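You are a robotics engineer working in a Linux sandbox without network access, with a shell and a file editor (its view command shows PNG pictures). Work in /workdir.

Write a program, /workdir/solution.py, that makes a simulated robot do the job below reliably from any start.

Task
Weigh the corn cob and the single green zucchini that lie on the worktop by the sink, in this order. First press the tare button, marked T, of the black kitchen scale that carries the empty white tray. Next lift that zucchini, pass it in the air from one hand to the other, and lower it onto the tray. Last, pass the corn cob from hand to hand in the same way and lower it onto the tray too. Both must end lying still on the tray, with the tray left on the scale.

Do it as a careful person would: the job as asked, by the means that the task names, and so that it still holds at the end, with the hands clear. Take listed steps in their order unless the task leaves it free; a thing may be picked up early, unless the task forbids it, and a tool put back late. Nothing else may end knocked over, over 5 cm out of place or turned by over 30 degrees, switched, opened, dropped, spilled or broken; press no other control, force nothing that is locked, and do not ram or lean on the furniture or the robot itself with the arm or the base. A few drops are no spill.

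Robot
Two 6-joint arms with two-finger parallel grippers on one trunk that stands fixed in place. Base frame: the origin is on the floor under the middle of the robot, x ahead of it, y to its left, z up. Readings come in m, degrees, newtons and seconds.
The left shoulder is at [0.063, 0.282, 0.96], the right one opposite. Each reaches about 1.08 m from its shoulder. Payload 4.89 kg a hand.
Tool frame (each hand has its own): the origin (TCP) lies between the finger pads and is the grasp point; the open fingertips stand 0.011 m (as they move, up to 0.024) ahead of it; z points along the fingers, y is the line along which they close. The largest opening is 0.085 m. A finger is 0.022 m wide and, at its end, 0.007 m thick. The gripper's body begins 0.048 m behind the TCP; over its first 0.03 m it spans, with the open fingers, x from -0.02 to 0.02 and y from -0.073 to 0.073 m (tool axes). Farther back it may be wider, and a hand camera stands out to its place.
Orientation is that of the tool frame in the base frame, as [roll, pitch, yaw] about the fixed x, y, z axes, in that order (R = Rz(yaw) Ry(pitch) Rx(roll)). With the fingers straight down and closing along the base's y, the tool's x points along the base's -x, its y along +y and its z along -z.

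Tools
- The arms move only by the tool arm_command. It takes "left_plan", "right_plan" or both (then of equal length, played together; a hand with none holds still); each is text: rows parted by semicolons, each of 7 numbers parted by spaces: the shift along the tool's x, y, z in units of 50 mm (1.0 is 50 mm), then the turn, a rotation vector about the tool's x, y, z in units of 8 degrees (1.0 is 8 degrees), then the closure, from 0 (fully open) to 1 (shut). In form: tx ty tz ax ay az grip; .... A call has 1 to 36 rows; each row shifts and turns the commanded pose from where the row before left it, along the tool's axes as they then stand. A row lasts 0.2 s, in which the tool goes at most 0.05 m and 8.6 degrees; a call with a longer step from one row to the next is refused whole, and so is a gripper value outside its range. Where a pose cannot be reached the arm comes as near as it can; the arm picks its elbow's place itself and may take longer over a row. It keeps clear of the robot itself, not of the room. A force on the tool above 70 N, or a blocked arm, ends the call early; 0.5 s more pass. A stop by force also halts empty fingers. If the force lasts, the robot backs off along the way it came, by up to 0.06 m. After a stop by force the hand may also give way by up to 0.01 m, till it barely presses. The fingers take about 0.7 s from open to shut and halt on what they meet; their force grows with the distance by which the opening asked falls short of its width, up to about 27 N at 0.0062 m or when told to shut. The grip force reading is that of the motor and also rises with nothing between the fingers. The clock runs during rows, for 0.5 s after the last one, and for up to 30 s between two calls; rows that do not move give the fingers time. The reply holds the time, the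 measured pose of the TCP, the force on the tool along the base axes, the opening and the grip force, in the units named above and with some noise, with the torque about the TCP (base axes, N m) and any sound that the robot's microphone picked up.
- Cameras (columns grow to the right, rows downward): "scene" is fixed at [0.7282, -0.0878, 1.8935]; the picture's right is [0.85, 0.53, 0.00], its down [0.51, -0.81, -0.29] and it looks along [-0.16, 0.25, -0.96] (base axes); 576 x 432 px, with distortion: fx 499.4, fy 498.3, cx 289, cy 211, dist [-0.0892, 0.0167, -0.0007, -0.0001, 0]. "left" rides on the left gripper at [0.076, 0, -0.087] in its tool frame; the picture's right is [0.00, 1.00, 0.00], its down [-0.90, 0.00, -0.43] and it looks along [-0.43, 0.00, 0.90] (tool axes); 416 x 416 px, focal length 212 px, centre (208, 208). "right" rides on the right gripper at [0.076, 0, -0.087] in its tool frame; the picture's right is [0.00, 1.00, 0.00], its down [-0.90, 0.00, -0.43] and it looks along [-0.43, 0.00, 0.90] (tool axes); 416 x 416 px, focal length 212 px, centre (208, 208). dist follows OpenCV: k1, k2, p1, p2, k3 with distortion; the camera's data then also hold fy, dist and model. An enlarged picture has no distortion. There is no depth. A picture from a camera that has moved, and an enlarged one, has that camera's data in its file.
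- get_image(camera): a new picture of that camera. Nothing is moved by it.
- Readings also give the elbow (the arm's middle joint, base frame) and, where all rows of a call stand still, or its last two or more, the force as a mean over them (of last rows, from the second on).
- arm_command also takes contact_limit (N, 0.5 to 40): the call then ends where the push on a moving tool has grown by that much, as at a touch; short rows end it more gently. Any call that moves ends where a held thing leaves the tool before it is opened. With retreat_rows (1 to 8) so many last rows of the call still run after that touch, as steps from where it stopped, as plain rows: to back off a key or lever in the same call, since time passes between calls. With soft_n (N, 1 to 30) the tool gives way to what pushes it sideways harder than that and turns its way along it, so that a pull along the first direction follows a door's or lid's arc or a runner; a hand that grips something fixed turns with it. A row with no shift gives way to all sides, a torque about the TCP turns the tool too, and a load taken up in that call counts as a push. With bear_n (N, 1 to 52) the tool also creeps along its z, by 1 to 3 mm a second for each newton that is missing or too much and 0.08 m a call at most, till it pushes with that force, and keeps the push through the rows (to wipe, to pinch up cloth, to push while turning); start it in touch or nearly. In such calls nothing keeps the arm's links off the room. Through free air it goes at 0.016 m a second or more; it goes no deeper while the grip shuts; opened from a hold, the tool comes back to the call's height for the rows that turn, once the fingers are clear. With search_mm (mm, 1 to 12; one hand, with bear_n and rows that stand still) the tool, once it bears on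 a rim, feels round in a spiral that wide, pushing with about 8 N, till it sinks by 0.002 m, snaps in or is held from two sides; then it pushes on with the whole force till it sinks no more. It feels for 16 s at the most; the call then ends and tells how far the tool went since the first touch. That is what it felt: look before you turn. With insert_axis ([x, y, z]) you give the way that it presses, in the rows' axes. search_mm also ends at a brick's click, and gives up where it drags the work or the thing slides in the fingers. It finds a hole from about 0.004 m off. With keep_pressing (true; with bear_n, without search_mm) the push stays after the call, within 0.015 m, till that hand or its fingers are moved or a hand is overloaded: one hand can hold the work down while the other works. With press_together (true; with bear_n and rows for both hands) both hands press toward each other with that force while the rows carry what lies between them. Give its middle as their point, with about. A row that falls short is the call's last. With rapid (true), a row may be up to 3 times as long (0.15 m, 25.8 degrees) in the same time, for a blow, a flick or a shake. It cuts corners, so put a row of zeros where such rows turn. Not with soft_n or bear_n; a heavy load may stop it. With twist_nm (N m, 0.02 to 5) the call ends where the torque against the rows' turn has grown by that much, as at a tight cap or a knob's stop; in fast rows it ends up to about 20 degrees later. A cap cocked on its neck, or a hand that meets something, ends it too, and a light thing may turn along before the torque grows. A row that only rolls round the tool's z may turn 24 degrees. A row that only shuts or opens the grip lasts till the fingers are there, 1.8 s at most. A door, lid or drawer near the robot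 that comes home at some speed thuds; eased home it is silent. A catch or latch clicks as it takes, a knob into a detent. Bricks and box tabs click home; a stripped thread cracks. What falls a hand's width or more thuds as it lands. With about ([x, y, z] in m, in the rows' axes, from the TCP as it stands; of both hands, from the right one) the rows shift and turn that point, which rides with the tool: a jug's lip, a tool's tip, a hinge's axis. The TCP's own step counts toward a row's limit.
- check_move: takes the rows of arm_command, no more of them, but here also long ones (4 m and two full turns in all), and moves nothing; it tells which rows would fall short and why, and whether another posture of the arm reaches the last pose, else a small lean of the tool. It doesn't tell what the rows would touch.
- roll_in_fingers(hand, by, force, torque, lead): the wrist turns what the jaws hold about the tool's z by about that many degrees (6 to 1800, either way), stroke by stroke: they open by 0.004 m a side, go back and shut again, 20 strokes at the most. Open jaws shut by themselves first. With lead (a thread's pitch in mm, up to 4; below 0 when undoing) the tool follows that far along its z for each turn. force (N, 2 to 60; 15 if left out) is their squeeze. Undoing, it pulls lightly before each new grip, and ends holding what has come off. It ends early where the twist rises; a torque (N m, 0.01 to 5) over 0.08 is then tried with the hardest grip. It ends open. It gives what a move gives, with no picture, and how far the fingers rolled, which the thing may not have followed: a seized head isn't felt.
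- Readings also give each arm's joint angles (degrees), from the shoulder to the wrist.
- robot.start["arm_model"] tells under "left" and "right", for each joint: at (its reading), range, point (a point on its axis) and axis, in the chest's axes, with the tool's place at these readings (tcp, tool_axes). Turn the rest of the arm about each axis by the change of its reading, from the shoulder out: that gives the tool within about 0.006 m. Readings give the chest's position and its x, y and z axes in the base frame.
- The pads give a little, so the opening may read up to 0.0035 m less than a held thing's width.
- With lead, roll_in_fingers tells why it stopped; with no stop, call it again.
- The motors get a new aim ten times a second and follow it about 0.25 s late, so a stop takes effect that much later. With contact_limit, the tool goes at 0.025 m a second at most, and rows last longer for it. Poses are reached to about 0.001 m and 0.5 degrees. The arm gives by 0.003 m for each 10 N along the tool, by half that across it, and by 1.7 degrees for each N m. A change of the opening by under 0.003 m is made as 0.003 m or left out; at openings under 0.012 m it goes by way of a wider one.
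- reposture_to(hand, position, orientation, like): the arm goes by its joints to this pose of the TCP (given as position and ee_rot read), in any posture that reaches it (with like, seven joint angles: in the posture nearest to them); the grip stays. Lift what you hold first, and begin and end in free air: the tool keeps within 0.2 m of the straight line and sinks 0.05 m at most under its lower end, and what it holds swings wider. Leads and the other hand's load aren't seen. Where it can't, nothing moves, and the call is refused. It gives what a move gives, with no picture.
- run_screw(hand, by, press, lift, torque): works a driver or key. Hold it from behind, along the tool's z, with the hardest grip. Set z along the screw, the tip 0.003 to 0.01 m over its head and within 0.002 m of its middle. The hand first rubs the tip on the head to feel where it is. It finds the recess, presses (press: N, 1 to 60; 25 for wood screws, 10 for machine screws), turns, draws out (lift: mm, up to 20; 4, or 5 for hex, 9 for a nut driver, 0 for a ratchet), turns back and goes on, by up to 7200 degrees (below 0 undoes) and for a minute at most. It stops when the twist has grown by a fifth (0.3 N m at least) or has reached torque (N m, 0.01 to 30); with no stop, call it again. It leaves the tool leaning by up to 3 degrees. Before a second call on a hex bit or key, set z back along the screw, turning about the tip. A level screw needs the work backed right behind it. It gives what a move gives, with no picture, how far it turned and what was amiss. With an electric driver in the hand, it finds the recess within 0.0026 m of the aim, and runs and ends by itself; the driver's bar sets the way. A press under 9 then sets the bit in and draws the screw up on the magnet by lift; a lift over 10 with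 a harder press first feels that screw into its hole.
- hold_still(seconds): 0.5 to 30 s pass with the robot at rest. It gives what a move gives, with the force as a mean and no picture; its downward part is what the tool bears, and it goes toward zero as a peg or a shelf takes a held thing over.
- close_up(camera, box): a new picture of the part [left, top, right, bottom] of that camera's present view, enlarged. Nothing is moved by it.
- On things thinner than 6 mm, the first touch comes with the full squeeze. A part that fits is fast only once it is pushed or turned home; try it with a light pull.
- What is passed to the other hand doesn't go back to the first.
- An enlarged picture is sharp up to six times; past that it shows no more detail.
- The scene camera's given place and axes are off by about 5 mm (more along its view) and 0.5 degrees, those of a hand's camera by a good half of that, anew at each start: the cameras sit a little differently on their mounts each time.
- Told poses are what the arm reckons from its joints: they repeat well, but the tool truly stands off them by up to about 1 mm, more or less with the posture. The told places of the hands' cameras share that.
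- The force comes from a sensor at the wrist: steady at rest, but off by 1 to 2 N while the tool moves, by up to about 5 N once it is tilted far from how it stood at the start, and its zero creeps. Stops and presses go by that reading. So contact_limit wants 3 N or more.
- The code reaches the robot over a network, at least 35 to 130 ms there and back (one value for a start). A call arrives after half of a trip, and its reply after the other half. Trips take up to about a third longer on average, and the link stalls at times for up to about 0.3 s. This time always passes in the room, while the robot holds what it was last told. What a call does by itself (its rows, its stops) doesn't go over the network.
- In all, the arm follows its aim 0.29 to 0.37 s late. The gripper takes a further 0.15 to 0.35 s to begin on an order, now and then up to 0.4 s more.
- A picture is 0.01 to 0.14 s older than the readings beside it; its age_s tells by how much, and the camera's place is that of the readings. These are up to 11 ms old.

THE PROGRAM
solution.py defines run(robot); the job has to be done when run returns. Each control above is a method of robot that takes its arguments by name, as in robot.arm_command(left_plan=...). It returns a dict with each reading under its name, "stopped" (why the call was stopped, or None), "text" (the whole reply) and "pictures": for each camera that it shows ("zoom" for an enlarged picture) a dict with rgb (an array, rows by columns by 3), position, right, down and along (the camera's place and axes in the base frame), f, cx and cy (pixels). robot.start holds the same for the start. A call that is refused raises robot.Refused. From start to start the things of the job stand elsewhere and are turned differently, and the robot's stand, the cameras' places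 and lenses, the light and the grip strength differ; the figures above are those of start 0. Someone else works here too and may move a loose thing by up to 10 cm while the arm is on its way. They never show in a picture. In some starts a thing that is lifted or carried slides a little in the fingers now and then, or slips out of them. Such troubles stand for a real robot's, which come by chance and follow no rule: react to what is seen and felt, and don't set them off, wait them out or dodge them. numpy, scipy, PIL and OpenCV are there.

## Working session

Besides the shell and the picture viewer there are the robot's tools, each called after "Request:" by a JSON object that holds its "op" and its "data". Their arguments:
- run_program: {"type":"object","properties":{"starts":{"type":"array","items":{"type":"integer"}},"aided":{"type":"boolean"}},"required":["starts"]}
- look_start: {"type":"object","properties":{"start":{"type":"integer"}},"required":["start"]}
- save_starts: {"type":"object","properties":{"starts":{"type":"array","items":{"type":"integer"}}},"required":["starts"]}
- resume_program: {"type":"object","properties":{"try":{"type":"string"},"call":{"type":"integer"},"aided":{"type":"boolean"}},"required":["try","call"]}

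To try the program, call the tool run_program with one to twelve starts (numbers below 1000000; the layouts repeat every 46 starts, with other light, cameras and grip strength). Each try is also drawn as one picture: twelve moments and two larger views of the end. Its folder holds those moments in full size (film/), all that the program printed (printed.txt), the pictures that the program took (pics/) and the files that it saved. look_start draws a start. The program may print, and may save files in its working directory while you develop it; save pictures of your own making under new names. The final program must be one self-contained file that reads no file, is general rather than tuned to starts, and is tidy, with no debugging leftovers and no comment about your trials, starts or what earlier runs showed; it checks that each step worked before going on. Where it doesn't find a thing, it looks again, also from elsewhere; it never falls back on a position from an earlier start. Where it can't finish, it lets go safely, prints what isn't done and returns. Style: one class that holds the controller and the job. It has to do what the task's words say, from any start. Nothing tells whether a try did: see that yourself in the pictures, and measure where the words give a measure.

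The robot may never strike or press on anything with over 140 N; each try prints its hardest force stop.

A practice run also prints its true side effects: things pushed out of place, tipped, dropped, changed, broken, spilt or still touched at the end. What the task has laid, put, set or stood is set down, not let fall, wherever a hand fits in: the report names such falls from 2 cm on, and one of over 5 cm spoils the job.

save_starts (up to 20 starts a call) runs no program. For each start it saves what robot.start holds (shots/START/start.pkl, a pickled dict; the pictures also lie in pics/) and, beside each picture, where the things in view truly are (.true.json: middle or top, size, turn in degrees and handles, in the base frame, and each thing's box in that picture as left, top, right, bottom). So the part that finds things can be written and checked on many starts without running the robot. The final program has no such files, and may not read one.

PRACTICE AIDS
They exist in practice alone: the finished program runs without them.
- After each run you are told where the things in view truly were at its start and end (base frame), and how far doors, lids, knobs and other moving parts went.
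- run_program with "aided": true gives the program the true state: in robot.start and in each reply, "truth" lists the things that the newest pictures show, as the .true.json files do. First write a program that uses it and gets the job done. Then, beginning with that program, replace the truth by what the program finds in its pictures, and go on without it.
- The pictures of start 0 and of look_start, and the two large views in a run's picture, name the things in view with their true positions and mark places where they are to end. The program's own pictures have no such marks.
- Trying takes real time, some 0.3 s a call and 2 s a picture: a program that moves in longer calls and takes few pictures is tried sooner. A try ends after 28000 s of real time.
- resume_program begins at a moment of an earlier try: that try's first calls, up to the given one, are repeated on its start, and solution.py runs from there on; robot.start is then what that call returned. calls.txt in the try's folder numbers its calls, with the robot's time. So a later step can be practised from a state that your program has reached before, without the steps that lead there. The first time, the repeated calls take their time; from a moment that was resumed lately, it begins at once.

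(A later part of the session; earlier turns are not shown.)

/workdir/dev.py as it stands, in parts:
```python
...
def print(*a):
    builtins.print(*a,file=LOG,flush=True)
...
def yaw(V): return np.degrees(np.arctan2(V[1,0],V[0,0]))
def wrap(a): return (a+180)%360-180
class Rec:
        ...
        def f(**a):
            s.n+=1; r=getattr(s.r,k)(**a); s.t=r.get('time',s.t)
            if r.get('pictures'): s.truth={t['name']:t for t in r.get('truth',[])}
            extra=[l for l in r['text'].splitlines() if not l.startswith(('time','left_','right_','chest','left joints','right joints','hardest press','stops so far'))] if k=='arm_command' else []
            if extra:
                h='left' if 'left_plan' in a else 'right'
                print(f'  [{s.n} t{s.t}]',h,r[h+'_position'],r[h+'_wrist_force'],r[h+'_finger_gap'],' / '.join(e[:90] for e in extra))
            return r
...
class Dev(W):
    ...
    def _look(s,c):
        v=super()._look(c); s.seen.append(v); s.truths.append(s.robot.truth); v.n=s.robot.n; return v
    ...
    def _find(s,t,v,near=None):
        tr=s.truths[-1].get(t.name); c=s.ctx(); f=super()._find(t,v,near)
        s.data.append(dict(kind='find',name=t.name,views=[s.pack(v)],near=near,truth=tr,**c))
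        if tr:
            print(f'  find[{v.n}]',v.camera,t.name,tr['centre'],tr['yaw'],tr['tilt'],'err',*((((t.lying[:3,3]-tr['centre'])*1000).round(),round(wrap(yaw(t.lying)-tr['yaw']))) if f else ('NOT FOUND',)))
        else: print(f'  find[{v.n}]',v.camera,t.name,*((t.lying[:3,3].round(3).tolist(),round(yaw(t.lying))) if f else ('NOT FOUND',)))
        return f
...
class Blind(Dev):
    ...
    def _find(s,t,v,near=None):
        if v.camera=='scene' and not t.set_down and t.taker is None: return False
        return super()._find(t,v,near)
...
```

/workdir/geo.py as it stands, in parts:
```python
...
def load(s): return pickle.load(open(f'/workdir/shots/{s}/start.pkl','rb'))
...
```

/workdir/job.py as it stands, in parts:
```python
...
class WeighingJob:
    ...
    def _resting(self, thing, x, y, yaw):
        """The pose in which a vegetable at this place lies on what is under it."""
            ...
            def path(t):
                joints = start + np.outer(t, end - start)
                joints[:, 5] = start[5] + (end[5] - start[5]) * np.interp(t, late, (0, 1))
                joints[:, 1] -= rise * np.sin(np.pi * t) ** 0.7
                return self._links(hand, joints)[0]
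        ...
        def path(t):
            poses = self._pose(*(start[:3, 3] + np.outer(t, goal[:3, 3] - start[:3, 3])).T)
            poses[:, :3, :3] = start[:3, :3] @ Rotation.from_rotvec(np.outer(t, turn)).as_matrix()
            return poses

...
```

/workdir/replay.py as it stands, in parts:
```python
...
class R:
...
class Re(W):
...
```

```bash
cd /workdir && sed -n 900,1320p job.py
```

```text
            self.opening[hand] = opening
            self._send(hand, np.array([self.aim[hand]] * 3))

    def _send(self, hand, poses, **options):
        """Plays the poses as rows. The next rows start from the measured place, but from the
        commanded orientation, as the wrist gives a little."""
        shifts, turns = self._steps(np.concatenate([self.aim[hand][None], poses]))
        closure = np.full(len(poses), 1 - self.opening[hand] / WIDE)
        rows = np.column_stack([shifts / ROW_SHIFT, turns / ROW_TURN, closure])
        plan = ";".join(" ".join(f"{value:.5f}" for value in row) for row in rows)
        reply = self._note(self.robot.arm_command(**{f"{hand}_plan": plan}, **options))
        place = self._tool(hand)[:3, 3]
        row = norm(poses[:, :3, 3] - place, axis=1).argmin() if reply["stopped"] else -1
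        self.aim[hand] = self._pose(*place - poses[row, :3, 3]) @ poses[row]
        return bool(reply["stopped"])

    @staticmethod
    def _steps(poses):
        """The shift and the turn from each pose to the next, along its own axes."""
        steps = inv(poses[:-1]) @ poses[1:]
        return steps[:, :3, 3], Rotation.from_matrix(steps[:, :3, :3]).as_rotvec(degrees=True)

    def _spheres_now(self, hand, with_load=True):
        tool = self._tool(hand)
        parts = [self._body(hand, tool, self.readings[f"{hand}_finger_gap"])]
        parts += [self._carry(tool @ thing.in_hand, thing.spheres)
                  for thing in self.things if with_load and thing.holder == hand]
        return np.vstack(parts)

    # ------------------------------------------------------------------ finding things

    def _survey(self, *needed):
        """With the hands out of the way, finds the scale, the tray, the vegetables and the clutter.
        What is needed and not seen is looked for again, then from the hands."""
        for hand in SIDE:
            self._rest(hand)
        for _ in range(2):
            view = self._look("scene")
            missing = [] if self._find_scale(view) else [None]
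            for thing in self.things:
                thing.lying = None
            for thing in self.things:
                if not self._find(thing, view) and any(thing is other for other in needed):
                    missing.append(thing)
            self._find_clutter(view)
            if not missing:
                return
        for x, y in ((0.80, 0.15), (0.80, -0.15), (0.85, 0.42), (0.85, -0.45), (1.0, 0), (0.65, 0)):
            hand = "left" if y > 0 else "right"
            self._travel(hand, self._plan_look(hand, np.array([x, y, WORKTOP]), (0, 0, 1)))
            view = self._look(hand)
            missing = [thing for thing in missing
                       if not (self._find(thing, view) if thing else self._find_scale(view))]
            self._rest(hand)
            if not missing:
                return
        raise RuntimeError(f"the {missing[0].name if missing[0] else 'scale'} cannot be found")

    def _find_scale(self, view):
        """Finds the panel, which once known may be covered, then the tray's rim behind it."""
        def rim(x, y):
            edge = self._outline(np.stack([x, y], axis=-1), TRAY_HALF) + 0.002
            return (abs(edge) < 0.0015, 1), (abs(abs(edge) - 0.005) < 0.0015, -1)

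        try:
            self.scale = self._find_panel(view)
        except RuntimeError:
            if self.scale is None:
                return False
        tray, score = self._match(
            view, view.light + view.blue, self.scale @ self._pose(x=TRAY_MIDDLE, z=TRAY_RIM),
            (0.07, 0.07), rim, 0.17, np.arange(-24, 25, 1.5), cell=0.0015)
        if score > 0.04:
            self.tray = self._pose(z=-TRAY_RIM) @ tray
        return score > 0.04

    def _find_panel(self, view):
        """The scale's pose, from the black strip that carries its display."""
        def panel(x, y):
            body = self._outline(np.stack([x, y], axis=-1), (0.024, SCALE_HALF[1]))
            display = (abs(x) < DISPLAY_HALF[0]) & (abs(y) < DISPLAY_HALF[1])
            return ((body < -0.002) & ~display, 1), (display, -0.5), (abs(body - 0.012) < 0.005, -0.5)

        darkness = np.clip((-0.7 - view.light) / 0.3, -1, 1)
        guess, score = self._match(view, darkness, self._pose(*WORK_CENTRE, SCALE_TOP), WORK_HALF,
                                   panel, 0.11, np.arange(-90, 90, 5))
        if score < 0.8:
            raise RuntimeError("the scale's panel was not seen")
        corners = self._carry(guess, np.array([(x, y, 0) for x in (-0.1, 0.1) for y in (-0.1, 0.1)]))
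        return self._read_panel(self._enlarge(view, corners), guess)[0]

    def _read_panel(self, view, guess):
        """The scale's pose from its display and T, and whether the display shows one digit only."""
        cell = 0.0005
        frame = self._pose(z=SCALE_TOP + 0.001 - guess[2, 3]) @ guess
        places, grey = self._lay_flat(view, view.rgb[..., 1], frame, (0.05, 0.11), cell)
        panel = grey[(abs(places[..., 0]) < 0.018) & (abs(places[..., 1]) < 0.07)]
        level = cv2.threshold(panel.astype(np.uint8), 0, 255, cv2.THRESH_OTSU)[0]
        bright = (grey > level).astype(np.uint8)
        contours, family = cv2.findContours(bright, cv2.RETR_CCOMP, cv2.CHAIN_APPROX_NONE)
        patches = []
        for contour, relatives in zip(contours, family[0] if contours else ()):
            if relatives[3] < 0:
                outline = places[contour[:, 0, 1], contour[:, 0, 0], :2].astype(np.float32)
                middle, size, _ = cv2.minAreaRect(outline)
                patches.append((np.array(middle), np.sort(size)))
        displays = [middle for middle, size in patches if abs(size / 2 - DISPLAY_HALF).max() < 0.003]
        marks = [(abs(norm(middle - display) + BUTTON_Y), display, middle)
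                 for display in displays for middle, size in patches
                 if 0.004 < size[0] and size[1] < 0.014 and abs(middle[0] - display[0]) < 0.012]
        if not marks or min(mark[0] for mark in marks) > 0.005:
            raise RuntimeError("the display and the T were not made out")
        _, display, button = min(marks, key=lambda mark: mark[0])
        eye = (inv(frame) @ [*view.position, 1])[:3]
        button = button + (eye[:2] - button) * (BUTTON_TOP - frame[2, 3]) / eye[2]
        yaw = np.degrees(np.arctan2(button[0] - display[0], display[1] - button[1]))
        frame = frame @ self._pose(*button, yaw=yaw) @ self._pose(y=-BUTTON_Y)
        places, grey = self._lay_flat(view, view.rgb[..., 1], frame, (0.009, 0.0265), cell)
        ink = places[0, (grey < 0.5 * level + 0.5 * np.percentile(grey, 80)).mean(axis=0) > 0.08, 1]
        return self._pose(z=-frame[2, 3]) @ frame, len(ink) > 0 and np.ptp(ink) < 0.032

    def _find(self, thing, view, near=None):
        """Finds a lying vegetable, anywhere on the worktop or within a shove of a pose. Where its
        two ends look alike, it is taken to point the same way as that pose."""
        def outline(x, y):
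            along = np.clip(x, thing.coloured_from + 0.008, thing.stations[-1] - 0.008)
            edge = np.hypot(x - along, y) - np.interp(along, thing.stations, thing.radii)
            return (edge < -0.003, 0.5), (abs(edge - 0.010) < 0.005, -0.5)

        def score(place, blur):
            pose = self._resting(thing, *place)
            return scorer(pose, blur) + (0 if near is None else 0.012 * np.sign(pose[:3, 0] @ near[:3, 0]))

        evidence, scorer = self._evidence(thing, view), self._scorer(thing, [view])
        centre, half = (WORK_CENTRE, WORK_HALF) if near is None else (near[:2, 3], (0.13, 0.13))
        for _ in range(3):
            guess, _ = self._match(view, evidence, self._pose(*centre, WORKTOP + 0.03), half,
                                   outline, 0.135, np.arange(0, 360, 10))
            turned = guess @ self._pose(x=thing.coloured_from + thing.stations[-1], yaw=180)
            starts = [pose @ self._pose(y=y) for pose in (guess, turned) for y in (-0.01, 0, 0.01)]
            starts += [] if near is None else [near]
            starts = [(*pose[:2, 3], np.degrees(np.arctan2(pose[1, 0], pose[0, 0]))) for pose in starts]
            lying = self._resting(thing, *self._fit(score, starts, (0.008, 0.008, 6)))
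            needed = 0.65 if near is None else 0.35 if self._is_near(near, lying, 0.015, 15) else 0.55
            if self._likeness(thing, view, lying) > needed:
                thing.lying = lying
                return True
            evidence[self._covered(view, self._carry(guess, thing.spheres))] = -0.5
        return False

    def _track(self, thing):
        """Measures, with both hands' cameras, how the vegetable sits between the pads.
        A large change is believed only where it agrees much better with the pictures."""
        before, after, seat = self._fit_seat(thing, SIDE)
        if after - before > 0.13 or self._is_near(seat, thing.in_hand, 0.008, 10):
            thing.in_hand = seat

    def _check_seat(self, thing):
        """If the hand's own camera shows that the vegetable has slid, has the other hand look."""
        before, after, _ = self._fit_seat(thing, [thing.holder])
        if after - before > 0.08:
            self._watch(thing)

    def _watch(self, thing):
        hand, tool = OTHER[thing.holder], self._tool(thing.holder)
        self._travel(hand, self._plan_look(hand, (tool @ thing.in_hand)[:3, 3], tool[:3, 1]))
        self._track(thing)
        self._rest(hand)

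    def _fit_seat(self, thing, cameras):
        """How well the pictures agree with the known seat and with the best one, and that seat.
        Between the pads the vegetable can slide along itself, sink and swivel."""
        self._check_hold()
        tool = self._tool(thing.holder)
        scorer = self._scorer(thing, [self._look(camera) for camera in cameras])

        def seat(change):
            return self._pose(z=change[1], pitch=change[2]) @ thing.in_hand @ self._pose(x=change[0])

        def score(change, blur):
            surprise = np.log1p(np.square(np.divide(change, (0.006, 0.003, 6))).sum())
            return scorer(tool @ seat(change), blur) - 0.03 * surprise

        starts = np.column_stack(self._grid((0, -0.015, 0.015), (0, 0.008), range(-75, 76, 15)))
        change = self._fit(score, starts, (0.005, 0.003, 5))
        slight = zip(*self._grid((-0.003, 0, 0.003), (-0.002, 0, 0.002), (-3, 0, 3)))
        return max(score(near, BLURS[1]) for near in slight), score(change, BLURS[1]), seat(change)

    def _find_clutter(self, view):
        """Whatever else is coloured or dark on the worktop, as columns that fit its outline."""
        shade = view.light - cv2.blur(view.light, (61, 61))
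        mask = ((view.blue < -0.3) | (view.green > 0.3) | (shade < -0.55)) & ~view.hidden
        mask = mask.astype(np.uint8)
        known = [(self._carry(thing.lying, thing.spheres + (0, 0, 0, 0.006)))
                 for thing in self.things if thing.lying is not None]
        for spheres in known:
            mask[self._covered(view, spheres)] = 0
        mask = cv2.morphologyEx(mask, cv2.MORPH_OPEN, np.ones((3, 3)))
        mask = cv2.morphologyEx(mask, cv2.MORPH_CLOSE, np.ones((9, 9)))
        columns, points = True, [self.bumps]
        for height in np.arange(0.015, CLUTTER_HEIGHT + 0.001, 0.01):
            frame = self._pose(*WORK_CENTRE, WORKTOP + height)
            places, inside = self._lay_flat(view, mask, frame, np.subtract(WORK_HALF, (0.06, 0)), 0.005)
            places = places + frame[:3, 3]
            if columns is True:
                columns = cv2.dilate((self._floor_height(places[..., :2]) > WORKTOP).astype(np.uint8),
                                     np.ones((7, 7))) == 0
            columns &= inside > 0.5
            points.append(places[columns])
        points = np.vstack(points)
        self.clutter = cKDTree(points) if len(points) else None

    def _calibrate(self, hand):
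        """Corrects the hand camera's place by where it sees its own two finger pads."""
        view, tool = self._look(hand), self._tool(hand)
        face, tip = self.readings[f"{hand}_finger_gap"] / 2, self._finger_tip(WIDE)
        corners = ((0.011, tip - 0.037), (0.011, tip - 0.003), (0.010, tip - 0.001), (0.008, tip))
        pad = np.array([(sign * x, y, z) for x, z in corners for sign in (1, -1)
                        for y in (face, face + 0.001)])
        tones = self._blurred(-view.light)

        def score(shift, blur):
            pads = [self._hull(view, self._carry(tool, pad * (1, sign, 1) + shift)) for sign in (1, -1)]
            return np.nansum([self._contrasts(tones[blur], hull, blur) for hull in pads])

        starts = [(x, y, 0) for x in (-0.004, 0, 0.004) for y in (-0.004, 0, 0.004)]
        shift = self._fit(score, starts, (0.002, 0.002, 0.002))
        if norm(shift) < 0.012:
            self.camera_shift[hand] -= shift

    # ------------------------------------------------------------------ pictures

    def _look(self, camera):
        """A new picture, with the robot masked and colours measured against the worktop's."""
        view = self._view(camera, self.robot.get_image(camera=camera)["pictures"][camera])
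        robot = np.vstack([self._spheres_now(hand, with_load=False) for hand in SIDE])
        view.hidden = self._covered(view, robot + (0, 0, 0, 0.002))
        smooth = np.log(cv2.GaussianBlur(view.rgb, (0, 0), 0.8) + 4)
        frame = self._pose(0.88, -0.1, WORKTOP)
        places, colours = self._lay_flat(view, smooth, frame, (0.25, 0.45), 0.006)
        _, seen = self._lay_flat(view, ~view.hidden, frame, (0.25, 0.45), 0.006)
        bare = (seen > 0.99) & (self._floor_height(places[..., :2] + frame[:2, 3]) == WORKTOP)
        white = np.median(colours[bare] if bare.sum() > 200 else smooth[~view.hidden], axis=0)
        red, view.light, blue = np.moveaxis(smooth - white, -1, 0)
        view.green, view.blue = view.light - red, blue - (red + view.light) / 2
        glint = cv2.getStructuringElement(cv2.MORPH_ELLIPSE, (7, 7))
        view.matt = cv2.morphologyEx(np.ascontiguousarray(view.light), cv2.MORPH_OPEN, glint)
        return view

    def _enlarge(self, view, points):
        pixels = np.clip(self._project(view, points), 0, view.rgb.shape[1::-1])
        box = [int(value) for value in (*pixels.min(axis=0), *pixels.max(axis=0))]
        return self._view(view.camera, self.robot.close_up(camera=view.camera, box=box)["pictures"]["zoom"])

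    def _view(self, camera, picture):
        shift = self.camera_shift[camera]
        if camera in SIDE:
            shift = self._tool(camera)[:3, :3] @ shift
        return SimpleNamespace(
            camera=camera, rgb=np.asarray(picture["rgb"], np.float32),
            position=np.asarray(picture["position"]) + shift,
            axes=np.array([picture["right"], picture["down"], picture["along"]]),
            focal=np.array([picture["f"], picture.get("fy", picture["f"])]),
            centre=np.array([picture["cx"], picture["cy"]]) - 0.5,
            distortion=picture.get("dist", (0, 0, 0, 0, 0)))

    @staticmethod
    def _project(view, points):
        local = (points - view.position) @ view.axes.T
        x, y = np.moveaxis(np.clip(local[..., :2] / np.maximum(local[..., 2:], 0.005), -9, 9), -1, 0)
        k1, k2, p1, p2, k3 = view.distortion
        square = np.minimum(x * x + y * y, 1)
        bulge = 1 + square * (k1 + square * (k2 + square * k3))
        return view.centre + view.focal * np.stack(
            [x * bulge + 2 * p1 * x * y + p2 * (square + 2 * x * x),
             y * bulge + 2 * p2 * x * y + p1 * (square + 2 * y * y)], axis=-1)

    def _lay_flat(self, view, image, frame, half, cell):
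        """Resamples an image on the frame's x-y plane: the places in that frame, and the values."""
        x, y = (np.arange(-round(h / cell), round(h / cell) + 1) * cell for h in half)
        places = np.stack(np.meshgrid(x, y, [0.0], indexing="ij"), axis=-1)[:, :, 0]
        pixels = self._project(view, self._carry(frame, places)).astype(np.float32)
        return places, cv2.remap(image.astype(np.float32), pixels, None, cv2.INTER_LINEAR)

    def _covered(self, view, spheres):
        """The pixels that the spheres cover."""
        mask = np.zeros(view.rgb.shape[:2], np.uint8)
        angles = np.linspace(0, 2 * np.pi, 16, endpoint=False)
        for *centre, radius in spheres:
            ray = centre - view.position
            distance = norm(ray)
            if distance > radius + 0.005 and ray @ view.axes[2] > 0.3 * radius:
                across = np.linalg.svd(ray[None])[2][1:]
                ring = np.column_stack([np.cos(angles), np.sin(angles)]) @ across
                ring = centre + ring * radius * distance / np.sqrt(distance ** 2 - radius ** 2)
                cv2.fillConvexPoly(mask, cv2.convexHull(self._project(view, ring).astype(np.int32)), 1)
        return mask > 0

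    @staticmethod
    def _evidence(thing, view):
        """For each pixel, from -1 to 1, whether it has the vegetable's colour; 0 where unknown."""
        if thing.name == "zucchini":
            green = cv2.GaussianBlur(view.green, (0, 0), 1.5)
            evidence = np.clip((-0.7 - view.matt + 2 * np.clip(green, 0, 0.15)) / 0.25, -1, 1)
            evidence *= np.where(evidence > 0, np.interp(green, (0, 0.06, 0.35, 0.45), (0.3, 1, 1, -1)), 1)
        else:
            evidence = np.clip((-0.6 - view.blue) / 0.3, -1, 1)
            evidence *= np.where(evidence < 0, np.interp(view.light, (-1.1, -0.8), (0, 1)), 1)
        return np.where(view.hidden, 0, evidence).astype(np.float32)

    @staticmethod
    def _tone(thing, view):
        """The quality in which the vegetable stands out: darkness or yellowness; NaN where hidden."""
        return np.where(view.hidden, np.nan, -view.matt if thing.name == "zucchini" else -view.blue)

    def _scorer(self, thing, views):
        """A function that tells how well a pose of the vegetable agrees with the pictures: by the
        colour inside its outline, and by the contrast across it."""
        cues = []
        for view in views:
            evidence = self._evidence(thing, view)
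            sums = np.cumsum(np.maximum(evidence, evidence / 2), axis=1)
            cues.append((view, sums, self._blurred(self._tone(thing, view))))
        area = {}

        def score(pose, blur):
            total = 0
            for view, sums, tones in cues:
                whole, coloured = (self._hull(view, self._carry(pose, points))
                                   for points in (thing.skin, thing.coloured))
                size = area.setdefault(view.camera, max(cv2.contourArea(coloured), 1))
                total += 0.3 * self._sum_inside(sums, coloured) / size
                total += np.nan_to_num(self._contrasts(tones[blur], whole, blur)).mean()
            return total

        return score

    @staticmethod
    def _blurred(tone):
        """The picture for each blur that a fit goes through; NaN marks what is hidden."""
        known = np.isfinite(tone)
        tones = {}
        for blur in BLURS:
            sums, shares = (cv2.GaussianBlur(part.astype(np.float32), (0, 0), blur / 3)
                            for part in (np.nan_to_num(tone), known))
            tones[blur] = np.where(known, sums / np.maximum(shares, 0.01), np.nan).astype(np.float32)
        return tones

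    def _hull(self, view, points):
        return cv2.convexHull(self._project(view, points).astype(np.float32))[:, 0]

    @staticmethod
    def _contrasts(tone, hull, reach):
        """All round an outline, from -1 to 1: how much higher the tone is inside than outside."""
        ring = np.vstack([hull, hull[:1]])
        run = np.r_[0, np.cumsum(norm(np.diff(ring, axis=0), axis=1))]
        marks = np.linspace(0, run[-1], 121)
        ring = np.column_stack([np.interp(marks, run, ring[:, 0]), np.interp(marks, run, ring[:, 1])])
        steps = np.diff(ring, axis=0)
        middles, out = ring[:-1] + steps / 2, steps[:, ::-1] * (reach, -reach) / max(marks[1], 1e-6)
        inner, outer = cv2.remap(tone, np.float32([middles - out, middles + out]), None,
                                 cv2.INTER_LINEAR, borderValue=np.nan)
        return np.tanh((inner - outer) / 0.3)

    def _likeness(self, thing, view, pose):
        """Up to 1: how well the colour fills the outline at this pose, and how sharply it ends."""
        hull = self._hull(view, self._carry(pose, thing.coloured * 0.9))
        inside = cv2.fillConvexPoly(np.zeros(view.hidden.shape, np.uint8), np.int32(hull), 1) > 0
        inside &= ~view.hidden
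        contrasts = self._contrasts(self._blurred(self._tone(thing, view))[BLURS[1]],
                                    self._hull(view, self._carry(pose, thing.skin)), BLURS[1])
        if inside.sum() <= 0.4 * cv2.contourArea(hull) or np.isfinite(contrasts).mean() < 0.3:
            return 0
        return np.sqrt(max(self._evidence(thing, view)[inside].mean(), 0) * max(np.nanmean(contrasts), 0))

    def _match(self, view, image, frame, half, pattern, reach, yaws, cell=0.003):
        """Slides and turns a pattern of weighted regions over a plane; the best pose and score."""
        margin = round(reach / cell)
        places, flat = self._lay_flat(view, image, frame, np.add(half, margin * cell), cell)
        x, y = np.mgrid[-margin:margin + 1, -margin:margin + 1] * cell
        best, best_score = None, -np.inf
        for yaw in yaws:
            cos, sin = np.cos(np.radians(yaw)), np.sin(np.radians(yaw))
            kernel = sum(weight * region / region.sum()
                         for region, weight in pattern(cos * x + sin * y, cos * y - sin * x))
            scores = cv2.matchTemplate(flat, kernel.astype(np.float32), cv2.TM_CCORR)
            _, score, _, (column, row) = cv2.minMaxLoc(scores)
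            if score > best_score:
                best, best_score = self._pose(*places[row + margin, column + margin], yaw=yaw), score
        return frame @ best, best_score

    def _fit(self, score, starts, steps):
        """Climbs from the best few starts to the highest score, in ever finer steps and blurs."""
        def climb(parameters):
            for blur, size in zip(np.repeat(BLURS, 2), (1, 0.5, 0.5, 0.25, 0.25, 0.1)):
                best = score(parameters, blur)
                for _ in range(12):
                    trials = parameters + size * moves
                    scores = [score(trial, blur) for trial in trials]
                    if max(scores) <= best:
                        break
                    best, parameters = max(scores), trials[np.argmax(scores)]
            return best, parameters

        moves = np.column_stack(self._grid(*[(-step, 0, step) for step in steps]))
        moves = moves[np.isin(np.count_nonzero(moves, axis=1), (1, 2))]
        starts = sorted(np.array(starts, float), key=lambda start: -score(start, BLURS[0]))
        return max(map(climb, starts[:4]), key=lambda result: result[0])[1]

    @staticmethod
    def _sum_inside(table, hull):
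        """The sum of an image inside a convex outline, from its running sums along rows."""
        hull = np.roll(hull, -hull[:, 1].argmin(), axis=0)
        bottom = hull[:, 1].argmax()
        rows = np.arange(max(np.ceil(hull[0, 1]), 0), min(hull[bottom, 1], len(table) - 1)).astype(int)
        sums = []
        for chain in (hull[:bottom + 1], np.vstack([hull[:1], hull[:bottom - 1:-1]])):
            columns = np.clip(np.interp(rows, chain[:, 1], chain[:, 0]) - 0.5, 0, table.shape[1] - 1.001)
            whole, part = columns.astype(int), columns % 1
            sums.append((table[rows, whole] * (1 - part) + table[rows, whole + 1] * part).sum())
        return sums[0] - sums[1]
```

```bash
cd /workdir && cat dev.py && cat tmp/brief.py && cat ed.py && cat kin2.py && ls
```

```text
"""Practice harness: records calls, compares the vision with the truth, optionally uses the truth."""
import sys,pickle,time,copy; sys.path.insert(0,'/workdir')
import numpy as np, job
from numpy.linalg import inv
import builtins
LOG=None
def print(*a):
    builtins.print(*a,file=LOG,flush=True)
def both(*a):
    builtins.print(*a); print(*a)
job.print=both
W=job.WeighingJob; P=W._pose
def yaw(V): return np.degrees(np.arctan2(V[1,0],V[0,0]))
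def wrap(a): return (a+180)%360-180
class Rec:
    def __init__(s,r): s.r=r; s.start=r.start; s.Refused=r.Refused; s.n=0; s.truth={}; s.t=0
    def __getattr__(s,k):
        def f(**a):
            s.n+=1; r=getattr(s.r,k)(**a); s.t=r.get('time',s.t)
            if r.get('pictures'): s.truth={t['name']:t for t in r.get('truth',[])}
            extra=[l for l in r['text'].splitlines() if not l.startswith(('time','left_','right_','chest','left joints','right joints','hardest press','stops so far'))] if k=='arm_command' else []
            if extra:
                h='left' if 'left_plan' in a else 'right'
                print(f'  [{s.n} t{s.t}]',h,r[h+'_position'],r[h+'_wrist_force'],r[h+'_finger_gap'],' / '.join(e[:90] for e in extra))
            return r
        return f
def true_pitch(t):
    L,w,_=t['size']; ext=t['foot_top_z'][1]-t['foot_top_z'][0]; ct=abs(np.cos(np.radians(t['tilt'])))
    p=np.radians(np.arange(0,min(t['tilt'],180-t['tilt'])+0.01,0.25)); cr=np.clip(ct/np.cos(p),0,1)
    e=L*np.sin(p)+w*np.cos(p)*(cr+np.sqrt(1-cr**2))
    ok=np.nonzero(e>=ext-0.0005)[0]
    return np.degrees(p[ok[0]] if len(ok) else p[e.argmax()])
def true_pose(t,like):
    c=[P(*t['centre'],pitch=sg*true_pitch(t),yaw=t['yaw']) for sg in (1,-1)]
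    return max(c,key=lambda V:abs(V[:3,0]@like[:3,0]))
class Dev(W):
    USE=False
    def __init__(s,r): s.data=[]; s.seen=[]; s.truths=[]; super().__init__(r)
    def _look(s,c):
        v=super()._look(c); s.seen.append(v); s.truths.append(s.robot.truth); v.n=s.robot.n; return v
    def pack(s,v): return dict(camera=v.camera,rgb=v.rgb.astype(np.uint8),position=v.position,axes=v.axes,focal=v.focal,centre=v.centre,distortion=v.distortion,n=getattr(v,'n',0))
    def ctx(s): return dict(readings={k:v for k,v in s.readings.items() if k not in('pictures','text','truth','arm_model')},scale=s.scale,tray=s.tray,things=copy.deepcopy([(t.lying,t.holder,t.in_hand) for t in s.things]))
    def _send(s,h,poses,**o):
        q0=s.readings[h+'_joint angles']; r=super()._send(h,poses,**o)
        if not r and not s._is_near(s._tool(h),poses[-1],0.0025,0.7):
            print('  SHORT',s.robot.n,h,len(poses),((s._tool(h)-poses[-1])[:3,3]*1000).round(1),s._angle_between(s._tool(h),poses[-1]).round(1),poses[-1][:3,3].round(2),[t.name for t in s.things if t.holder==h])
        return r
    def _calibrate(s,h):
        super()._calibrate(h); print('  cal',h,(s.camera_shift[h]*1000).round(1))
    def _read_panel(s,v,g):
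        s.data.append(dict(kind='panel',views=[s.pack(v)],guess=g))
        r=super()._read_panel(v,g); t=s.robot.truth.get('kitchen scale tare button')
        if t: print('  panel',v.camera,(((r[0]@[0,-0.055,0,1])[:2]-t['centre'][:2])*1000).round(1),round(yaw(r[0]),1),r[1])
        return r
    def _find(s,t,v,near=None):
        tr=s.truths[-1].get(t.name); c=s.ctx(); f=super()._find(t,v,near)
        s.data.append(dict(kind='find',name=t.name,views=[s.pack(v)],near=near,truth=tr,**c))
        if tr:
            print(f'  find[{v.n}]',v.camera,t.name,tr['centre'],tr['yaw'],tr['tilt'],'err',*((((t.lying[:3,3]-tr['centre'])*1000).round(),round(wrap(yaw(t.lying)-tr['yaw']))) if f else ('NOT FOUND',)))
        else: print(f'  find[{v.n}]',v.camera,t.name,*((t.lying[:3,3].round(3).tolist(),round(yaw(t.lying))) if f else ('NOT FOUND',)))
        return f
    def _fit_seat(s,t,cams):
        c=s.ctx(); old=t.in_hand; a,b,new=super()._fit_seat(t,cams); tool=s._tool(t.holder); k=len(cams)
        tr=next((x[t.name] for x in s.truths[-k:] if t.name in x),None)
        s.data.append(dict(kind='track',name=t.name,views=[s.pack(v) for v in s.seen[-k:]],truth=tr,**c))
        pit=lambda H:np.degrees(np.arctan2(H[2,0],H[0,0]))
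        if tr:
            H=inv(tool)@true_pose(tr,tool@(new if k>1 else old))
            print(f'  track[{s.robot.n}]',k,t.holder,'gain %.2f'%(b-a),'gap',s.readings[t.holder+'_finger_gap'],'true-prior',((H-old)[:3,3]*1000).round(),round(wrap(pit(H)-pit(old))),'err',((new-H)[:3,3]*1000).round(),round(wrap(pit(new)-pit(H))),'skew',round(np.degrees(H[1,0])))
        else: print(f'  track[{s.robot.n}]',k,t.holder,'gain %.2f'%(b-a),'change',((new-old)[:3,3]*1000).round(),round(wrap(pit(new)-pit(old))))
        return a,b,new
def go(robot,use):
    global LOG; LOG=open('log.txt','w')
    Dev.USE=use; J=Dev(Rec(robot))
    try: J.work()
    finally: pickle.dump(J.data,open('data.pkl','wb'))
class Faulty(Dev):
    """Injects practice faults: drops, loosened grips and wrong first sightings."""
    MODE='d'
    def __init__(s,r):
        super().__init__(r); s.rng=np.random.default_rng(int(abs(np.sum(r.start['pictures']['scene']['position']))*1e6)%100003+s.SEED)
        s.when={t.name:int(s.rng.integers(3)) for t in s.things}; s.count={t.name:0 for t in s.things}; s.moved=set()
    def _send(s,hand,poses,**o):
        t=next((t for t in s.things if t.holder==hand),None)
        lift=len(poses)>3 and poses[-1][2,3]>s.aim[hand][2,3]+0.04
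        if t and not o and (len(poses)>11 or lift) and s.MODE in 'dw':
            s.count[t.name]+=1
            if s.count[t.name]-1==s.when[t.name]:
                k=int(s.rng.integers(len(poses)//2,len(poses)-2)); g=s.readings[hand+'_finger_gap']
                super()._send(hand,poses[:k]); print('**FAULT',s.MODE,t.name,hand,s._tool(hand)[:3,3].round(3))
                if s.MODE=='d':
                    s.opening[hand]=0.075; super()._send(hand,np.array([s.aim[hand]]*4))
                    s.opening[hand]=0; super()._send(hand,np.array([s.aim[hand]]*4))
                else:
                    s.opening[hand]=g+s.LOOSE; super()._send(hand,np.array([s.aim[hand]]*2))
                    s.opening[hand]=0; super()._send(hand,np.array([s.aim[hand]]*3))
                poses=poses[k:]
        return super()._send(hand,poses,**o)
    def _grip(s,hand,o):
        if s.MODE=='v' and o==0 and s.picking and s.picking not in s.moved:
            s.moved.add(s.picking); d=s.rng.uniform(-0.012,0.012),s.rng.uniform(0.002,0.008),s.rng.choice((-1,1))*s.rng.uniform(10,30)
            print('**FAULT v',np.round(d,3).tolist()); g=P(z=d[1])@s.aim[hand]@P(x=d[0],pitch=d[2])
            if s._joints_for(hand,g)[2]>15 and s._joints_for(hand,s._lifted(g))[2]>10 and s._room_gap(s._hand(g,0.06),*s.things)>0: s._glide(hand,g,step=0.005)
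            else: print('  skipped')
        super()._grip(hand,o)
    picking=None
    def _put_down(s,t,*a):
        s.picking=None
        if s.MODE=='v' and t.name+'2' not in s.moved:
            s.moved.add(t.name+'2'); d=s.rng.uniform(-0.012,0.012),s.rng.uniform(0,0.006),s.rng.choice((-1,1))*s.rng.uniform(8,20)
            print('**FAULT belief',np.round(d,3).tolist()); t.in_hand=P(z=-d[1],pitch=d[2])@t.in_hand@P(x=d[0])
        super()._put_down(t,*a)
    def _pick_up(s,t):
        s.picking=t.name
        if s.MODE=='s' and t.name not in s.moved:
            s.moved.add(t.name); a=s.rng.uniform(0,7); d=s.rng.uniform(0.05,0.1)
            t.lying=P(d*np.cos(a),d*np.sin(a))@t.lying@P(yaw=s.rng.uniform(-40,40)); print('**FAULT s',t.name,t.lying[:3,3].round(3))
        super()._pick_up(t)
def faulty(robot,mode,seed=0,loose=0.001):
    global LOG; LOG=open('log.txt','w')
    Faulty.MODE,Faulty.SEED,Faulty.LOOSE=mode,seed,loose; J=Faulty(Rec(robot))
    try: J.work()
    finally: pickle.dump(J.data,open('data.pkl','wb'))

class Blind(Dev):
    """Pretends that the scene camera misses things, to exercise the search from the hands."""
    def _find(s,t,v,near=None):
        if v.camera=='scene' and not t.set_down and t.taker is None: return False
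        return super()._find(t,v,near)
    def _find_scale(s,v):
        if v.camera=='scene' and s.scale is None: return False
        r=super()._find_scale(v); tr=s.truths[-1].get('corn tray')
        print('  tray',v.camera,r,*(((s.tray[:2,3]-tr['centre'][:2])*1000).round(),round(yaw(s.tray),1)) if r and tr else ())
        return r
def blind(robot):
    global LOG; LOG=open('log.txt','w'); J=Blind(Rec(robot))
    try: J.work()
    finally: pickle.dump(J.data,open('data.pkl','wb'))
"""Short view of the logs of a run: moves between finds, big seat changes, troubles."""
import sys,re,glob
for f in sorted(sum((glob.glob(f'runs/{p}*/log.txt') for p in sys.argv[1:]),[])):
    last={}; out=[]
    for l in open(f):
        l=l.rstrip()
        m=re.search(r'track\[\d+\] (\d) \w+ gain (\S+) change \[(.*?)\] (-?\d+)',l)
        if m:
            v=[float(x) for x in m[3].split()]
            if (m[1]=='1' and float(m[2])>0.08) or (m[1]=='2' and (max(map(abs,v))>4 or abs(int(m[4]))>6)): out.append(l)
            last={}; continue
        m=re.search(r'find\[(\d+)\] (\w+) (zucchini|corn cob) \[(.*?)\]',l)
        if m:
            v=[float(x) for x in m[4].split(',')]
            if m[3] in last and max(abs(a-b) for a,b in zip(v,last[m[3]]))>0.013: out.append(l+' MOVED from %s'%last[m[3]])
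            last[m[3]]=v; continue
        if 'NOT FOUND' in l or l.startswith(('Weighing','Taring','Giving','Setting','Not done','The hands')) or 'thud' in l or 'left the' in l or 'slip' in l: out.append(l[:200])
    print(f.split('/')[1],*out,sep='\n    ')
class Ed:
    def __init__(s,f='job.py'): s.f=f; s.s=open(f).read()
    def rep(s,a,b,n=1):
        assert s.s.count(a)==n,(s.s.count(a),a)
        s.s=s.s.replace(a,b)
    def cut(s,a,b,new):
        assert s.s.count(a)==1,(s.s.count(a),a)
        i=s.s.index(a); j=s.s.index(b,i); s.s=s.s[:i]+new+s.s[j:]
    def save(s): open(s.f,'w').write(s.s)
"""Kinematic stress test: random layouts, shoves, slides and slips, true perception."""
import sys,time,io,contextlib,os,traceback; sys.path.insert(0,'/workdir')
from kin import *
from multiprocessing import Pool
from numpy.linalg import inv,norm
def world(R):
    J=W(R); c=R.T['corn tray']['centre']; J.tray=P(c[0],c[1]); J.scale=P(c[0]-0.126,c[1]); J.clutter=cKDTree(clutter(R.T)); return J
class Kin2(Kin):
    def __init__(s,seed,mode):
        s.rng=rng=np.random.default_rng(seed); super().__init__(int(rng.integers(30))); s.J=J=world(s); s.mode=mode; s.notes=[]; s.calls=0; s.faults=0
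        ty=J.tray[1,3]; s.th={t.name:t for t in J.things}
        for t,(lo,hi) in zip(J.things,((0.08,0.33),(-0.29,-0.07))):
            while 1:
                V=P(rng.uniform(0.62,1.10),ty+rng.uniform(lo,hi),0.91+t.radius,yaw=rng.uniform(0,360))
                if s.free(t,V,0.015): break
            if 's' in mode:
                while 1:
                    a=rng.uniform(0,7); U=P(0.1*np.cos(a)*rng.uniform(.5,1),0.1*np.sin(a)*rng.uniform(.5,1))@V@P(yaw=rng.uniform(-30,30))
                    if s.free(t,U,0.003): V=U; break
            t.lying=s.veg[t.name]=V
        s.notes.append('tray %s '%J.tray[:2,3].round(2)+' '.join('%s y%.0f'%(V[:2,3].round(2),yaw(V)) for V in s.veg.values()))
    def free(s,t,V,m):
        sp=W._carry(V,t.spheres); J=s.J
        o=min((W._outline(W._carry(inv(J.tray),sp),job.TRAY_HALF)-sp[:,3]).min(),(W._outline(W._carry(inv(J.scale@P(x=0.086)),sp),job.SCALE_HALF)-sp[:,3]).min())
        return o>m and J._room_gap(sp,t,floors=False)>m and sp[:,0].min()>0.545
    def rest(s,k,V):
        for n,t in s.th.items(): t.lying=s.veg[n] if not any(n==q[1] for q in s.held) else None
        return s.J._resting(s.th[k],V[0,3],V[1,3],yaw(V))
    def low(s,k):
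        sp=W._carry(s.veg[k],s.th[k].spheres); return (sp[:,2]-sp[:,3]-s.J._floor_height(sp[:,:2])).min()
    def arm_command(s,left_plan=None,right_plan=None,contact_limit=None):
        h='left' if left_plan else 'right'; rows=np.array([r.split() for r in (left_plan or right_plan).split(';')],float); s.t+=0.5; s.calls+=1
        assert len(rows)<=36
        for r in rows:
            assert np.linalg.norm(r[:3])<=1.0 and np.linalg.norm(r[3:6])*8<=8.6,r
            M=np.eye(4); M[:3,3]=r[:3]*0.05; M[:3,:3]=Rot.from_rotvec(r[3:6]*8,degrees=True).as_matrix(); q0=W._joints_for(h,s.tool[h]); s.tool[h]=s.tool[h]@M; s.t+=0.2
            q=W._joints_for(h,s.tool[h]); moving=abs(r[:6]).max()>1e-4
            if np.isnan(q).any() or abs(q-q0).max()>40 or abs(q[5])>175: print('!!BAD JOINTS',h,q0.round(),q.round())
            want=0.085*(1-r[6]); s.gap[h]=want
            for k in s.veg:
                if (h,k) in s.held:
                    if want>0.05:
                        del s.held[h,k]
                        if not any(q[1]==k for q in s.held):
                            if s.low(k)>0.012: print('!!DROP',k,s.low(k))
                            s.veg[k]=s.rest(k,s.veg[k])
                        continue
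                    s.veg[k]=s.tool[h]@s.held[h,k]; s.gap[h]=0.043; s.trace.append((k,*s.veg[k][:3,3]))
                    if moving and s.low(k)>0.02 and s.faults<3:
                        if 'd' in s.mode and s.rng.random()<0.012:
                            del s.held[h,k]; s.faults+=1; s.gap[h]=0
                            for _ in range(99):
                                U=s.rest(k,P(*s.rng.normal(0,0.02,2))@s.veg[k]@P(yaw=s.rng.normal(0,15)))
                                if s.J._room_gap(W._carry(P(z=0.03)@U,s.th[k].spheres),s.th[k],floors=False)>0: break
                            print('**slip',k,h,'from',s.veg[k][:3,3].round(2),'to',U[:3,3].round(3),'y%.0f'%yaw(U)); s.veg[k]=U; return s.reply('left')
                        if 'w' in s.mode and s.rng.random()<0.02:
                            d=s.rng.uniform(0,0.008),s.rng.uniform(-25,25),s.rng.uniform(-0.012,0.012); s.faults+=1
                            s.held[h,k]=P(z=d[0],pitch=d[1])@s.held[h,k]@P(x=d[2]); print('**slide',k,h,np.round(d,3))
                    if contact_limit and s.low(k)<0: return s.reply('touch')
                elif want<0.01 and not moving and s.J._gap_to(s.th[k],s.veg[k],np.r_[s.tool[h][:3,3],0][None])<0.005:
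                    s.held[h,k]=inv(s.tool[h])@s.veg[k]; s.gap[h]=0.043
            if contact_limit:
                sp=s.J._hand(s.tool[h],s.gap[h])
                if (sp[:,2]-sp[:,3]-s.J._floor_height(sp[:,:2])).min()<(0.003 if s.gap[h]<0.01 else 0): return s.reply('touch')
        return s.reply()
class TJ2(TJ):
    def _track(s,t): t.in_hand=s._fit_seat(t,0)[2]
    def _fit_seat(s,t,c):
        s._check_hold(); H=s.robot.held[t.holder,t.name]@P(roll=np.arange(0,360,0.5)); H=H[s._angle_between(H,t.in_hand).argmin()]; return 0,(0 if s._is_near(H,t.in_hand,0.004,6) else 1),H
    def _find(s,t,v,near=None):
        V=s.robot.veg[t.name]; t.lying=s._resting(t,V[0,3],V[1,3],yaw(V)); return True
def one2(a):
    R=Kin2(*a); b=io.StringIO(); t0=time.time()
    with contextlib.redirect_stdout(b):
        try: TJ2(R).work()
        except Exception: print('!!CRASH',traceback.format_exc(limit=-3).replace('\n',' ')[:600])
    L=b.getvalue().splitlines(); ok=L[-1].startswith('Done'); bad=not ok or any(l.startswith(('!!','Setting')) for l in L)
    hic=[l for l in L if l.startswith(('Weighing','Taring')) and 'slipped' not in l]
    head=f'== {a} {"ok" if ok else "FAIL"} T{R.t:.0f} cpu{time.time()-t0:.0f} {R.notes[0]}'
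    D=[l for i,l in enumerate(L) if l not in L[:i]]
    return ok,head+'\n  '+'\n  '.join(D if V else [l for l in D if not l.startswith(('pick','meet','put','The '))]) if bad or hic or V else ''
V=int(os.environ.get('V',0))
if __name__=='__main__':
    mode=sys.argv[1]; seeds=range(*map(int,sys.argv[2].split(':'))) if ':' in sys.argv[2] else map(int,sys.argv[2:])
    n=k=0
    with Pool(2) as p:
        for ok,txt in p.imap(one2,[(s,mode) for s in seeds]):
            n+=1; k+=ok
            if txt: print(txt,flush=True)
    print(k,'of',n)
__pycache__
dev.py
ed.py
evalv.py
fake.py
geo.py
job.py
kin.py
kin2.py
mont.py
pics
replay.py
runs
sheet.py
shots
solution.py
start0
tmp
```

```bash
cd /workdir && cat evalv.py && cat replay.py && ls runs | tail -30 && ls runs | wc -l
```

```text
"""Offline check of _find and _track on recorded pictures."""
import sys,glob,time; sys.path.insert(0,'/workdir')
from replay import *
import dev
from multiprocessing import Pool
np.set_printoptions(precision=1,suppress=True,linewidth=160)
cv2.setNumThreads(1)
pit=lambda H:np.degrees(np.arctan2(H[2,0],H[0,0]))
def finds(f):
    out=[]; seen=set()
    for i,d in enumerate(pickle.load(open(f,'rb'))):
        if d['kind']!='find' or not d['truth']: continue
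        tr=d['truth']; cam=d['views'][0]['camera']; key=(cam,d['name'],tuple(tr['centre']))
        if (d['views'][0]['n']<8) or key in seen: continue
        seen.add(key)
        J=Re(d); t=J.thing; v=J._look(cam); lk=[]
        o=J._likeness; J._likeness=lambda *a:(lk.append(o(*a)),lk[-1])[1]
        ok=J._find(t,v,d['near']); T=P(*tr['centre'],yaw=tr['yaw'])
        e=np.r_[(inv(T)@t.lying)[:3,3]*1000,dev.wrap(dev.yaw(t.lying)-tr['yaw'])] if ok else np.full(4,np.nan)
        out.append((f.split('/')[1],i,cam=='scene',d['name'][0],e,max(lk)))
    return out
def tracks(f):
    out=[]; rng=np.random.default_rng(1)
    for i,d in enumerate(pickle.load(open(f,'rb'))):
        if d['kind']!='track' or not d['truth']: continue
        J=Re(d); t=J.thing; tool=J._tool(t.holder); H=inv(tool)@dev.true_pose(d['truth'],tool@t.in_hand)
        if PERT: t.in_hand=P(z=rng.uniform(-.005,.005)*PERT,pitch=rng.uniform(-12,12)*PERT)@t.in_hand@P(x=rng.uniform(-.01,.01)*PERT)
        cams=[v['camera'] for v in d['views']][:NV]
        t0=time.process_time(); t.in_hand=J._fit_seat(t,cams)[2]; dt=time.process_time()-t0
        e=np.r_[(inv(H)@t.in_hand)[0,3]*1000,(H[:3,0]@[0,0,-1]*(t.in_hand-H)[0,3]+H[0,0]*(t.in_hand-H)[2,3])*1000*np.sign(H[0,0]),dev.wrap(pit(t.in_hand)-pit(H))*np.sign(H[0,0])]
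        out.append((f.split('/')[1],i,len(d['views']),d['name'][0],e,dt))
    return out
if __name__=='__main__':
    mode=sys.argv[1]; PERT=float(sys.argv[2]); NV=2
    import os; V=int(os.environ.get('V',6))
    files=sorted(sum((glob.glob(f'runs/{p}*/data.pkl') for p in sys.argv[3:]),[]))
    with Pool(2) as p: R=sum(p.map(finds if mode=='find' else tracks,files),[])
    for k in sorted({(r[2],r[3]) for r in R}):
        S=[r for r in R if (r[2],r[3])==k]; E=np.array([r[4] for r in S])
        print(k,len(S),'bad',sum(not (abs(r[4])<((5,4,5,4) if mode=='find' else (7,6,7))).all() for r in S),'mean',np.nanmean(E,0),'sd',np.nanstd(E,0),'max',np.nanmax(abs(E),0),'x',np.round(np.percentile([r[5] for r in S],[0,10,50,100]),2).tolist())
        lim=(5,4,5,4) if mode=='find' else (7,6,7)
        bad=[r for r in S if not (abs(r[4])<lim).all()]
        if mode=='find': print('   low',[(r[0],r[1],round(float(r[5]),2)) for r in sorted(S,key=lambda r:r[5])[:5]],'flip',[r[:2] for r in S if abs(r[4][3])>90])
        for r in bad[:V]: print('    ',r[0],r[1],r[4],round(r[5],2))
"""Rebuilds a controller and its views from a record in data.pkl."""
import sys,pickle; sys.path.insert(0,'/workdir')
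import numpy as np, cv2, job
from numpy.linalg import inv,norm
from types import SimpleNamespace
W=job.WeighingJob; P=W._pose
class R:
    class Refused(Exception): pass
class Re(W):
    def __init__(s,d):
        r=R(); r.start=d['readings']; s.d=d
        r.get_image=lambda camera:{'pictures':{camera:next(v for v in d['views'] if v['camera']==camera)}}
        super().__init__(r); s.scale,s.tray=d['scale'],d['tray']
        for t,(l,h,i) in zip(s.things,d['things']): t.lying,t.holder,t.in_hand=l,h,i
        s.thing=next(t for t in s.things if t.name==d['name'])
    def _view(s,camera,p):
        v=SimpleNamespace(**p); v.rgb=v.rgb.astype(np.float32); return v
def outline(J,im,v,t,pose,col,k=1):
    px=J._project(v,J._carry(pose,t.skin)); h=cv2.convexHull(((px+0.5)*k*16).astype(np.int32))
    cv2.polylines(im,[h],True,col,1,cv2.LINE_AA,4)
011_start4607
011_start4608
012_start102
012_start105
012_start92
012_start93
012_start96
012_start99
013_start92
013_start93
013_start96
013_start99
014_start100
014_start101
014_start104
014_start106
014_start110
014_start94
015_start94
016_start94
017_start107
017_start108
017_start111
017_start112
017_start113
017_start94
018_start103
018_start112
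018_start95
018_start97
71
```

```bash
cd /workdir && cat > tmp/lowlk.py <<'E'
import sys,glob; sys.path.insert(0,'/workdir')
from replay import *
import dev
from multiprocessing import Pool
np.set_printoptions(precision=1,suppress=True,linewidth=160)
cv2.setNumThreads(1)
def finds(f):
    out=[]
    for i,d in enumerate(pickle.load(open(f,'rb'))):
        if d['kind']!='find' or not d['truth'] or d['near'] is None: continue
        tr=d['truth']; cam=d['views'][0]['camera']
        J=Re(d); t=J.thing; v=J._look(cam); lk=[]
        o=J._likeness; J._likeness=lambda *a:(lk.append(o(*a)),lk[-1])[1]
        ok=J._find(t,v,d['near']); T=P(*tr['centre'],yaw=tr['yaw'])
        er=lambda V:np.r_[(inv(T)@V)[:2,3]*1000,dev.wrap(dev.yaw(V)-tr['yaw'])]
        out.append((max(lk),f.split('/')[1],i,d['name'][0],er(t.lying) if ok else None,er(d['near']),o(t,v,d['near']),o(t,v,J._resting(t,*tr['centre'][:2],tr['yaw']))))
    return out
if __name__=='__main__':
    files=sorted(sum((glob.glob(f'runs/{p}*/data.pkl') for p in sys.argv[1:]),[]))
    with Pool(2) as p: R=sum(p.map(finds,files),[])
    R.sort(key=lambda r:r[0]); print(len(R))
    for r in R[:22]: print('%.2f'%r[0],*r[1:6],'%.2f %.2f'%r[6:])
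E
OMP_NUM_THREADS=1 python tmp/lowlk.py 008 009 010 012 013 014 015 016 017 018
```

```text
163
0.58 018_start95 42 c [ 0.5 -0.2 -0.7] [-2.5 -0.3 -0.1] 0.58 0.59
0.61 010_start51 8 z [-7.9  4.6  0. ] [2.1 1.2 0.6] 0.57 0.58
0.63 018_start103 10 z [ 3.7  1.8 -3.2] [ 2.2 -1.8 -0.1] 0.56 0.61
0.65 008_start5 8 z [-5.8  4.4  1.1] [0. 0. 0.] 0.60 0.60
0.66 018_start95 41 c [-2.5 -0.3 -0.1] [ 0.9 32.4 37.6] 0.00 0.65
0.66 010_start52 10 z [ 7.   0.4 -4. ] [ 2.8  0.  -0.9] 0.67 0.66
0.68 017_start112 15 z [ 2.8 -2.4 -6.1] [ 82.7 -15.  -15.5] 0.16 0.61
0.70 010_start52 24 c [ 1.1  1.5 -1.4] [-0.2 -2.4  2.2] 0.62 0.69
0.70 018_start112 8 z [ -4.4  -6.7 -14.6] [ 3.2 -4.7 -1.6] 0.49 0.57
0.71 017_start111 11 z [ 0.6 -4.6  7.8] [-28.4 -48.4   2.5] 0.00 0.75
0.73 018_start103 26 c [1.7 0.8 0. ] [-1.5  3.  -0.4] 0.62 0.73
0.74 008_start3 20 c [-4.1 -4.7  0.3] [-0.  0.  0.] 0.64 0.65
0.76 010_start49 19 c [-5.  -2.5  0.8] [ 0.7 -4.8  0.5] 0.59 0.71
0.76 013_start99 31 c [-1.   0.2 -0.6] [-1.1  0.5 -1.5] 0.75 0.75
0.77 012_start99 31 c [0.  0.7 0.1] [ 0.8  2.8 -0.5] 0.71 0.77
0.78 009_start22 20 c [0.3 1.2 0. ] [0. 0. 0.] 0.77 0.77
0.78 008_start7 20 c [0.1 0.8 0. ] [0. 0. 0.] 0.78 0.78
0.79 013_start99 27 c [ 0.3 -0.1 -0.2] [-0.3  1.2 -1.1] 0.76 0.79
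0.80 008_start6 8 z [ 4.5  1.8 -2.9] [0. 0. 0.] 0.74 0.73
0.80 014_start101 25 c [-1.2  0.1 -0.9] [-0.9  1.2  0.6] 0.80 0.81
0.80 008_start3 58 c [ 0.6 -0.8  0.1] [0. 0. 0.] 0.80 0.80
0.80 010_start27 8 z [-1.8  0.2  0.7] [-1.9 -1.  -0.5] 0.79 0.80
```

```bash
cd /workdir && cat tmp/g4.py && python tmp/g4.py 018_start112:8 010_start51:8 008_start5:8 010_start52:10
```

```text
import sys; sys.path.insert(0,'/workdir')
from replay import *
ims=[]
for a in sys.argv[1:]:
    run,i=a.split(':'); d=pickle.load(open(f'runs/{run}/data.pkl','rb'))[int(i)]
    J=Re(d); t=J.thing; v=J._look(d['views'][0]['camera']); ok=J._find(t,v,d['near'])
    im=np.ascontiguousarray((255*(v.rgb/255)**0.6).astype(np.uint8)[...,::-1]); 
    if ok: outline(J,im,v,t,t.lying,(0,0,255))
    if d['truth']: outline(J,im,v,t,P(*d['truth']['centre'],yaw=d['truth']['yaw']),(0,255,0))
    ev=J._evidence(t,v); e=np.dstack([(ev*127+128).astype(np.uint8)]*3); e[v.hidden]=(90,40,40)
    ims.append(np.vstack([im[:416,:416],e[:416,:416]]))
cv2.imwrite('tmp/m.png',np.hstack(ims))
```

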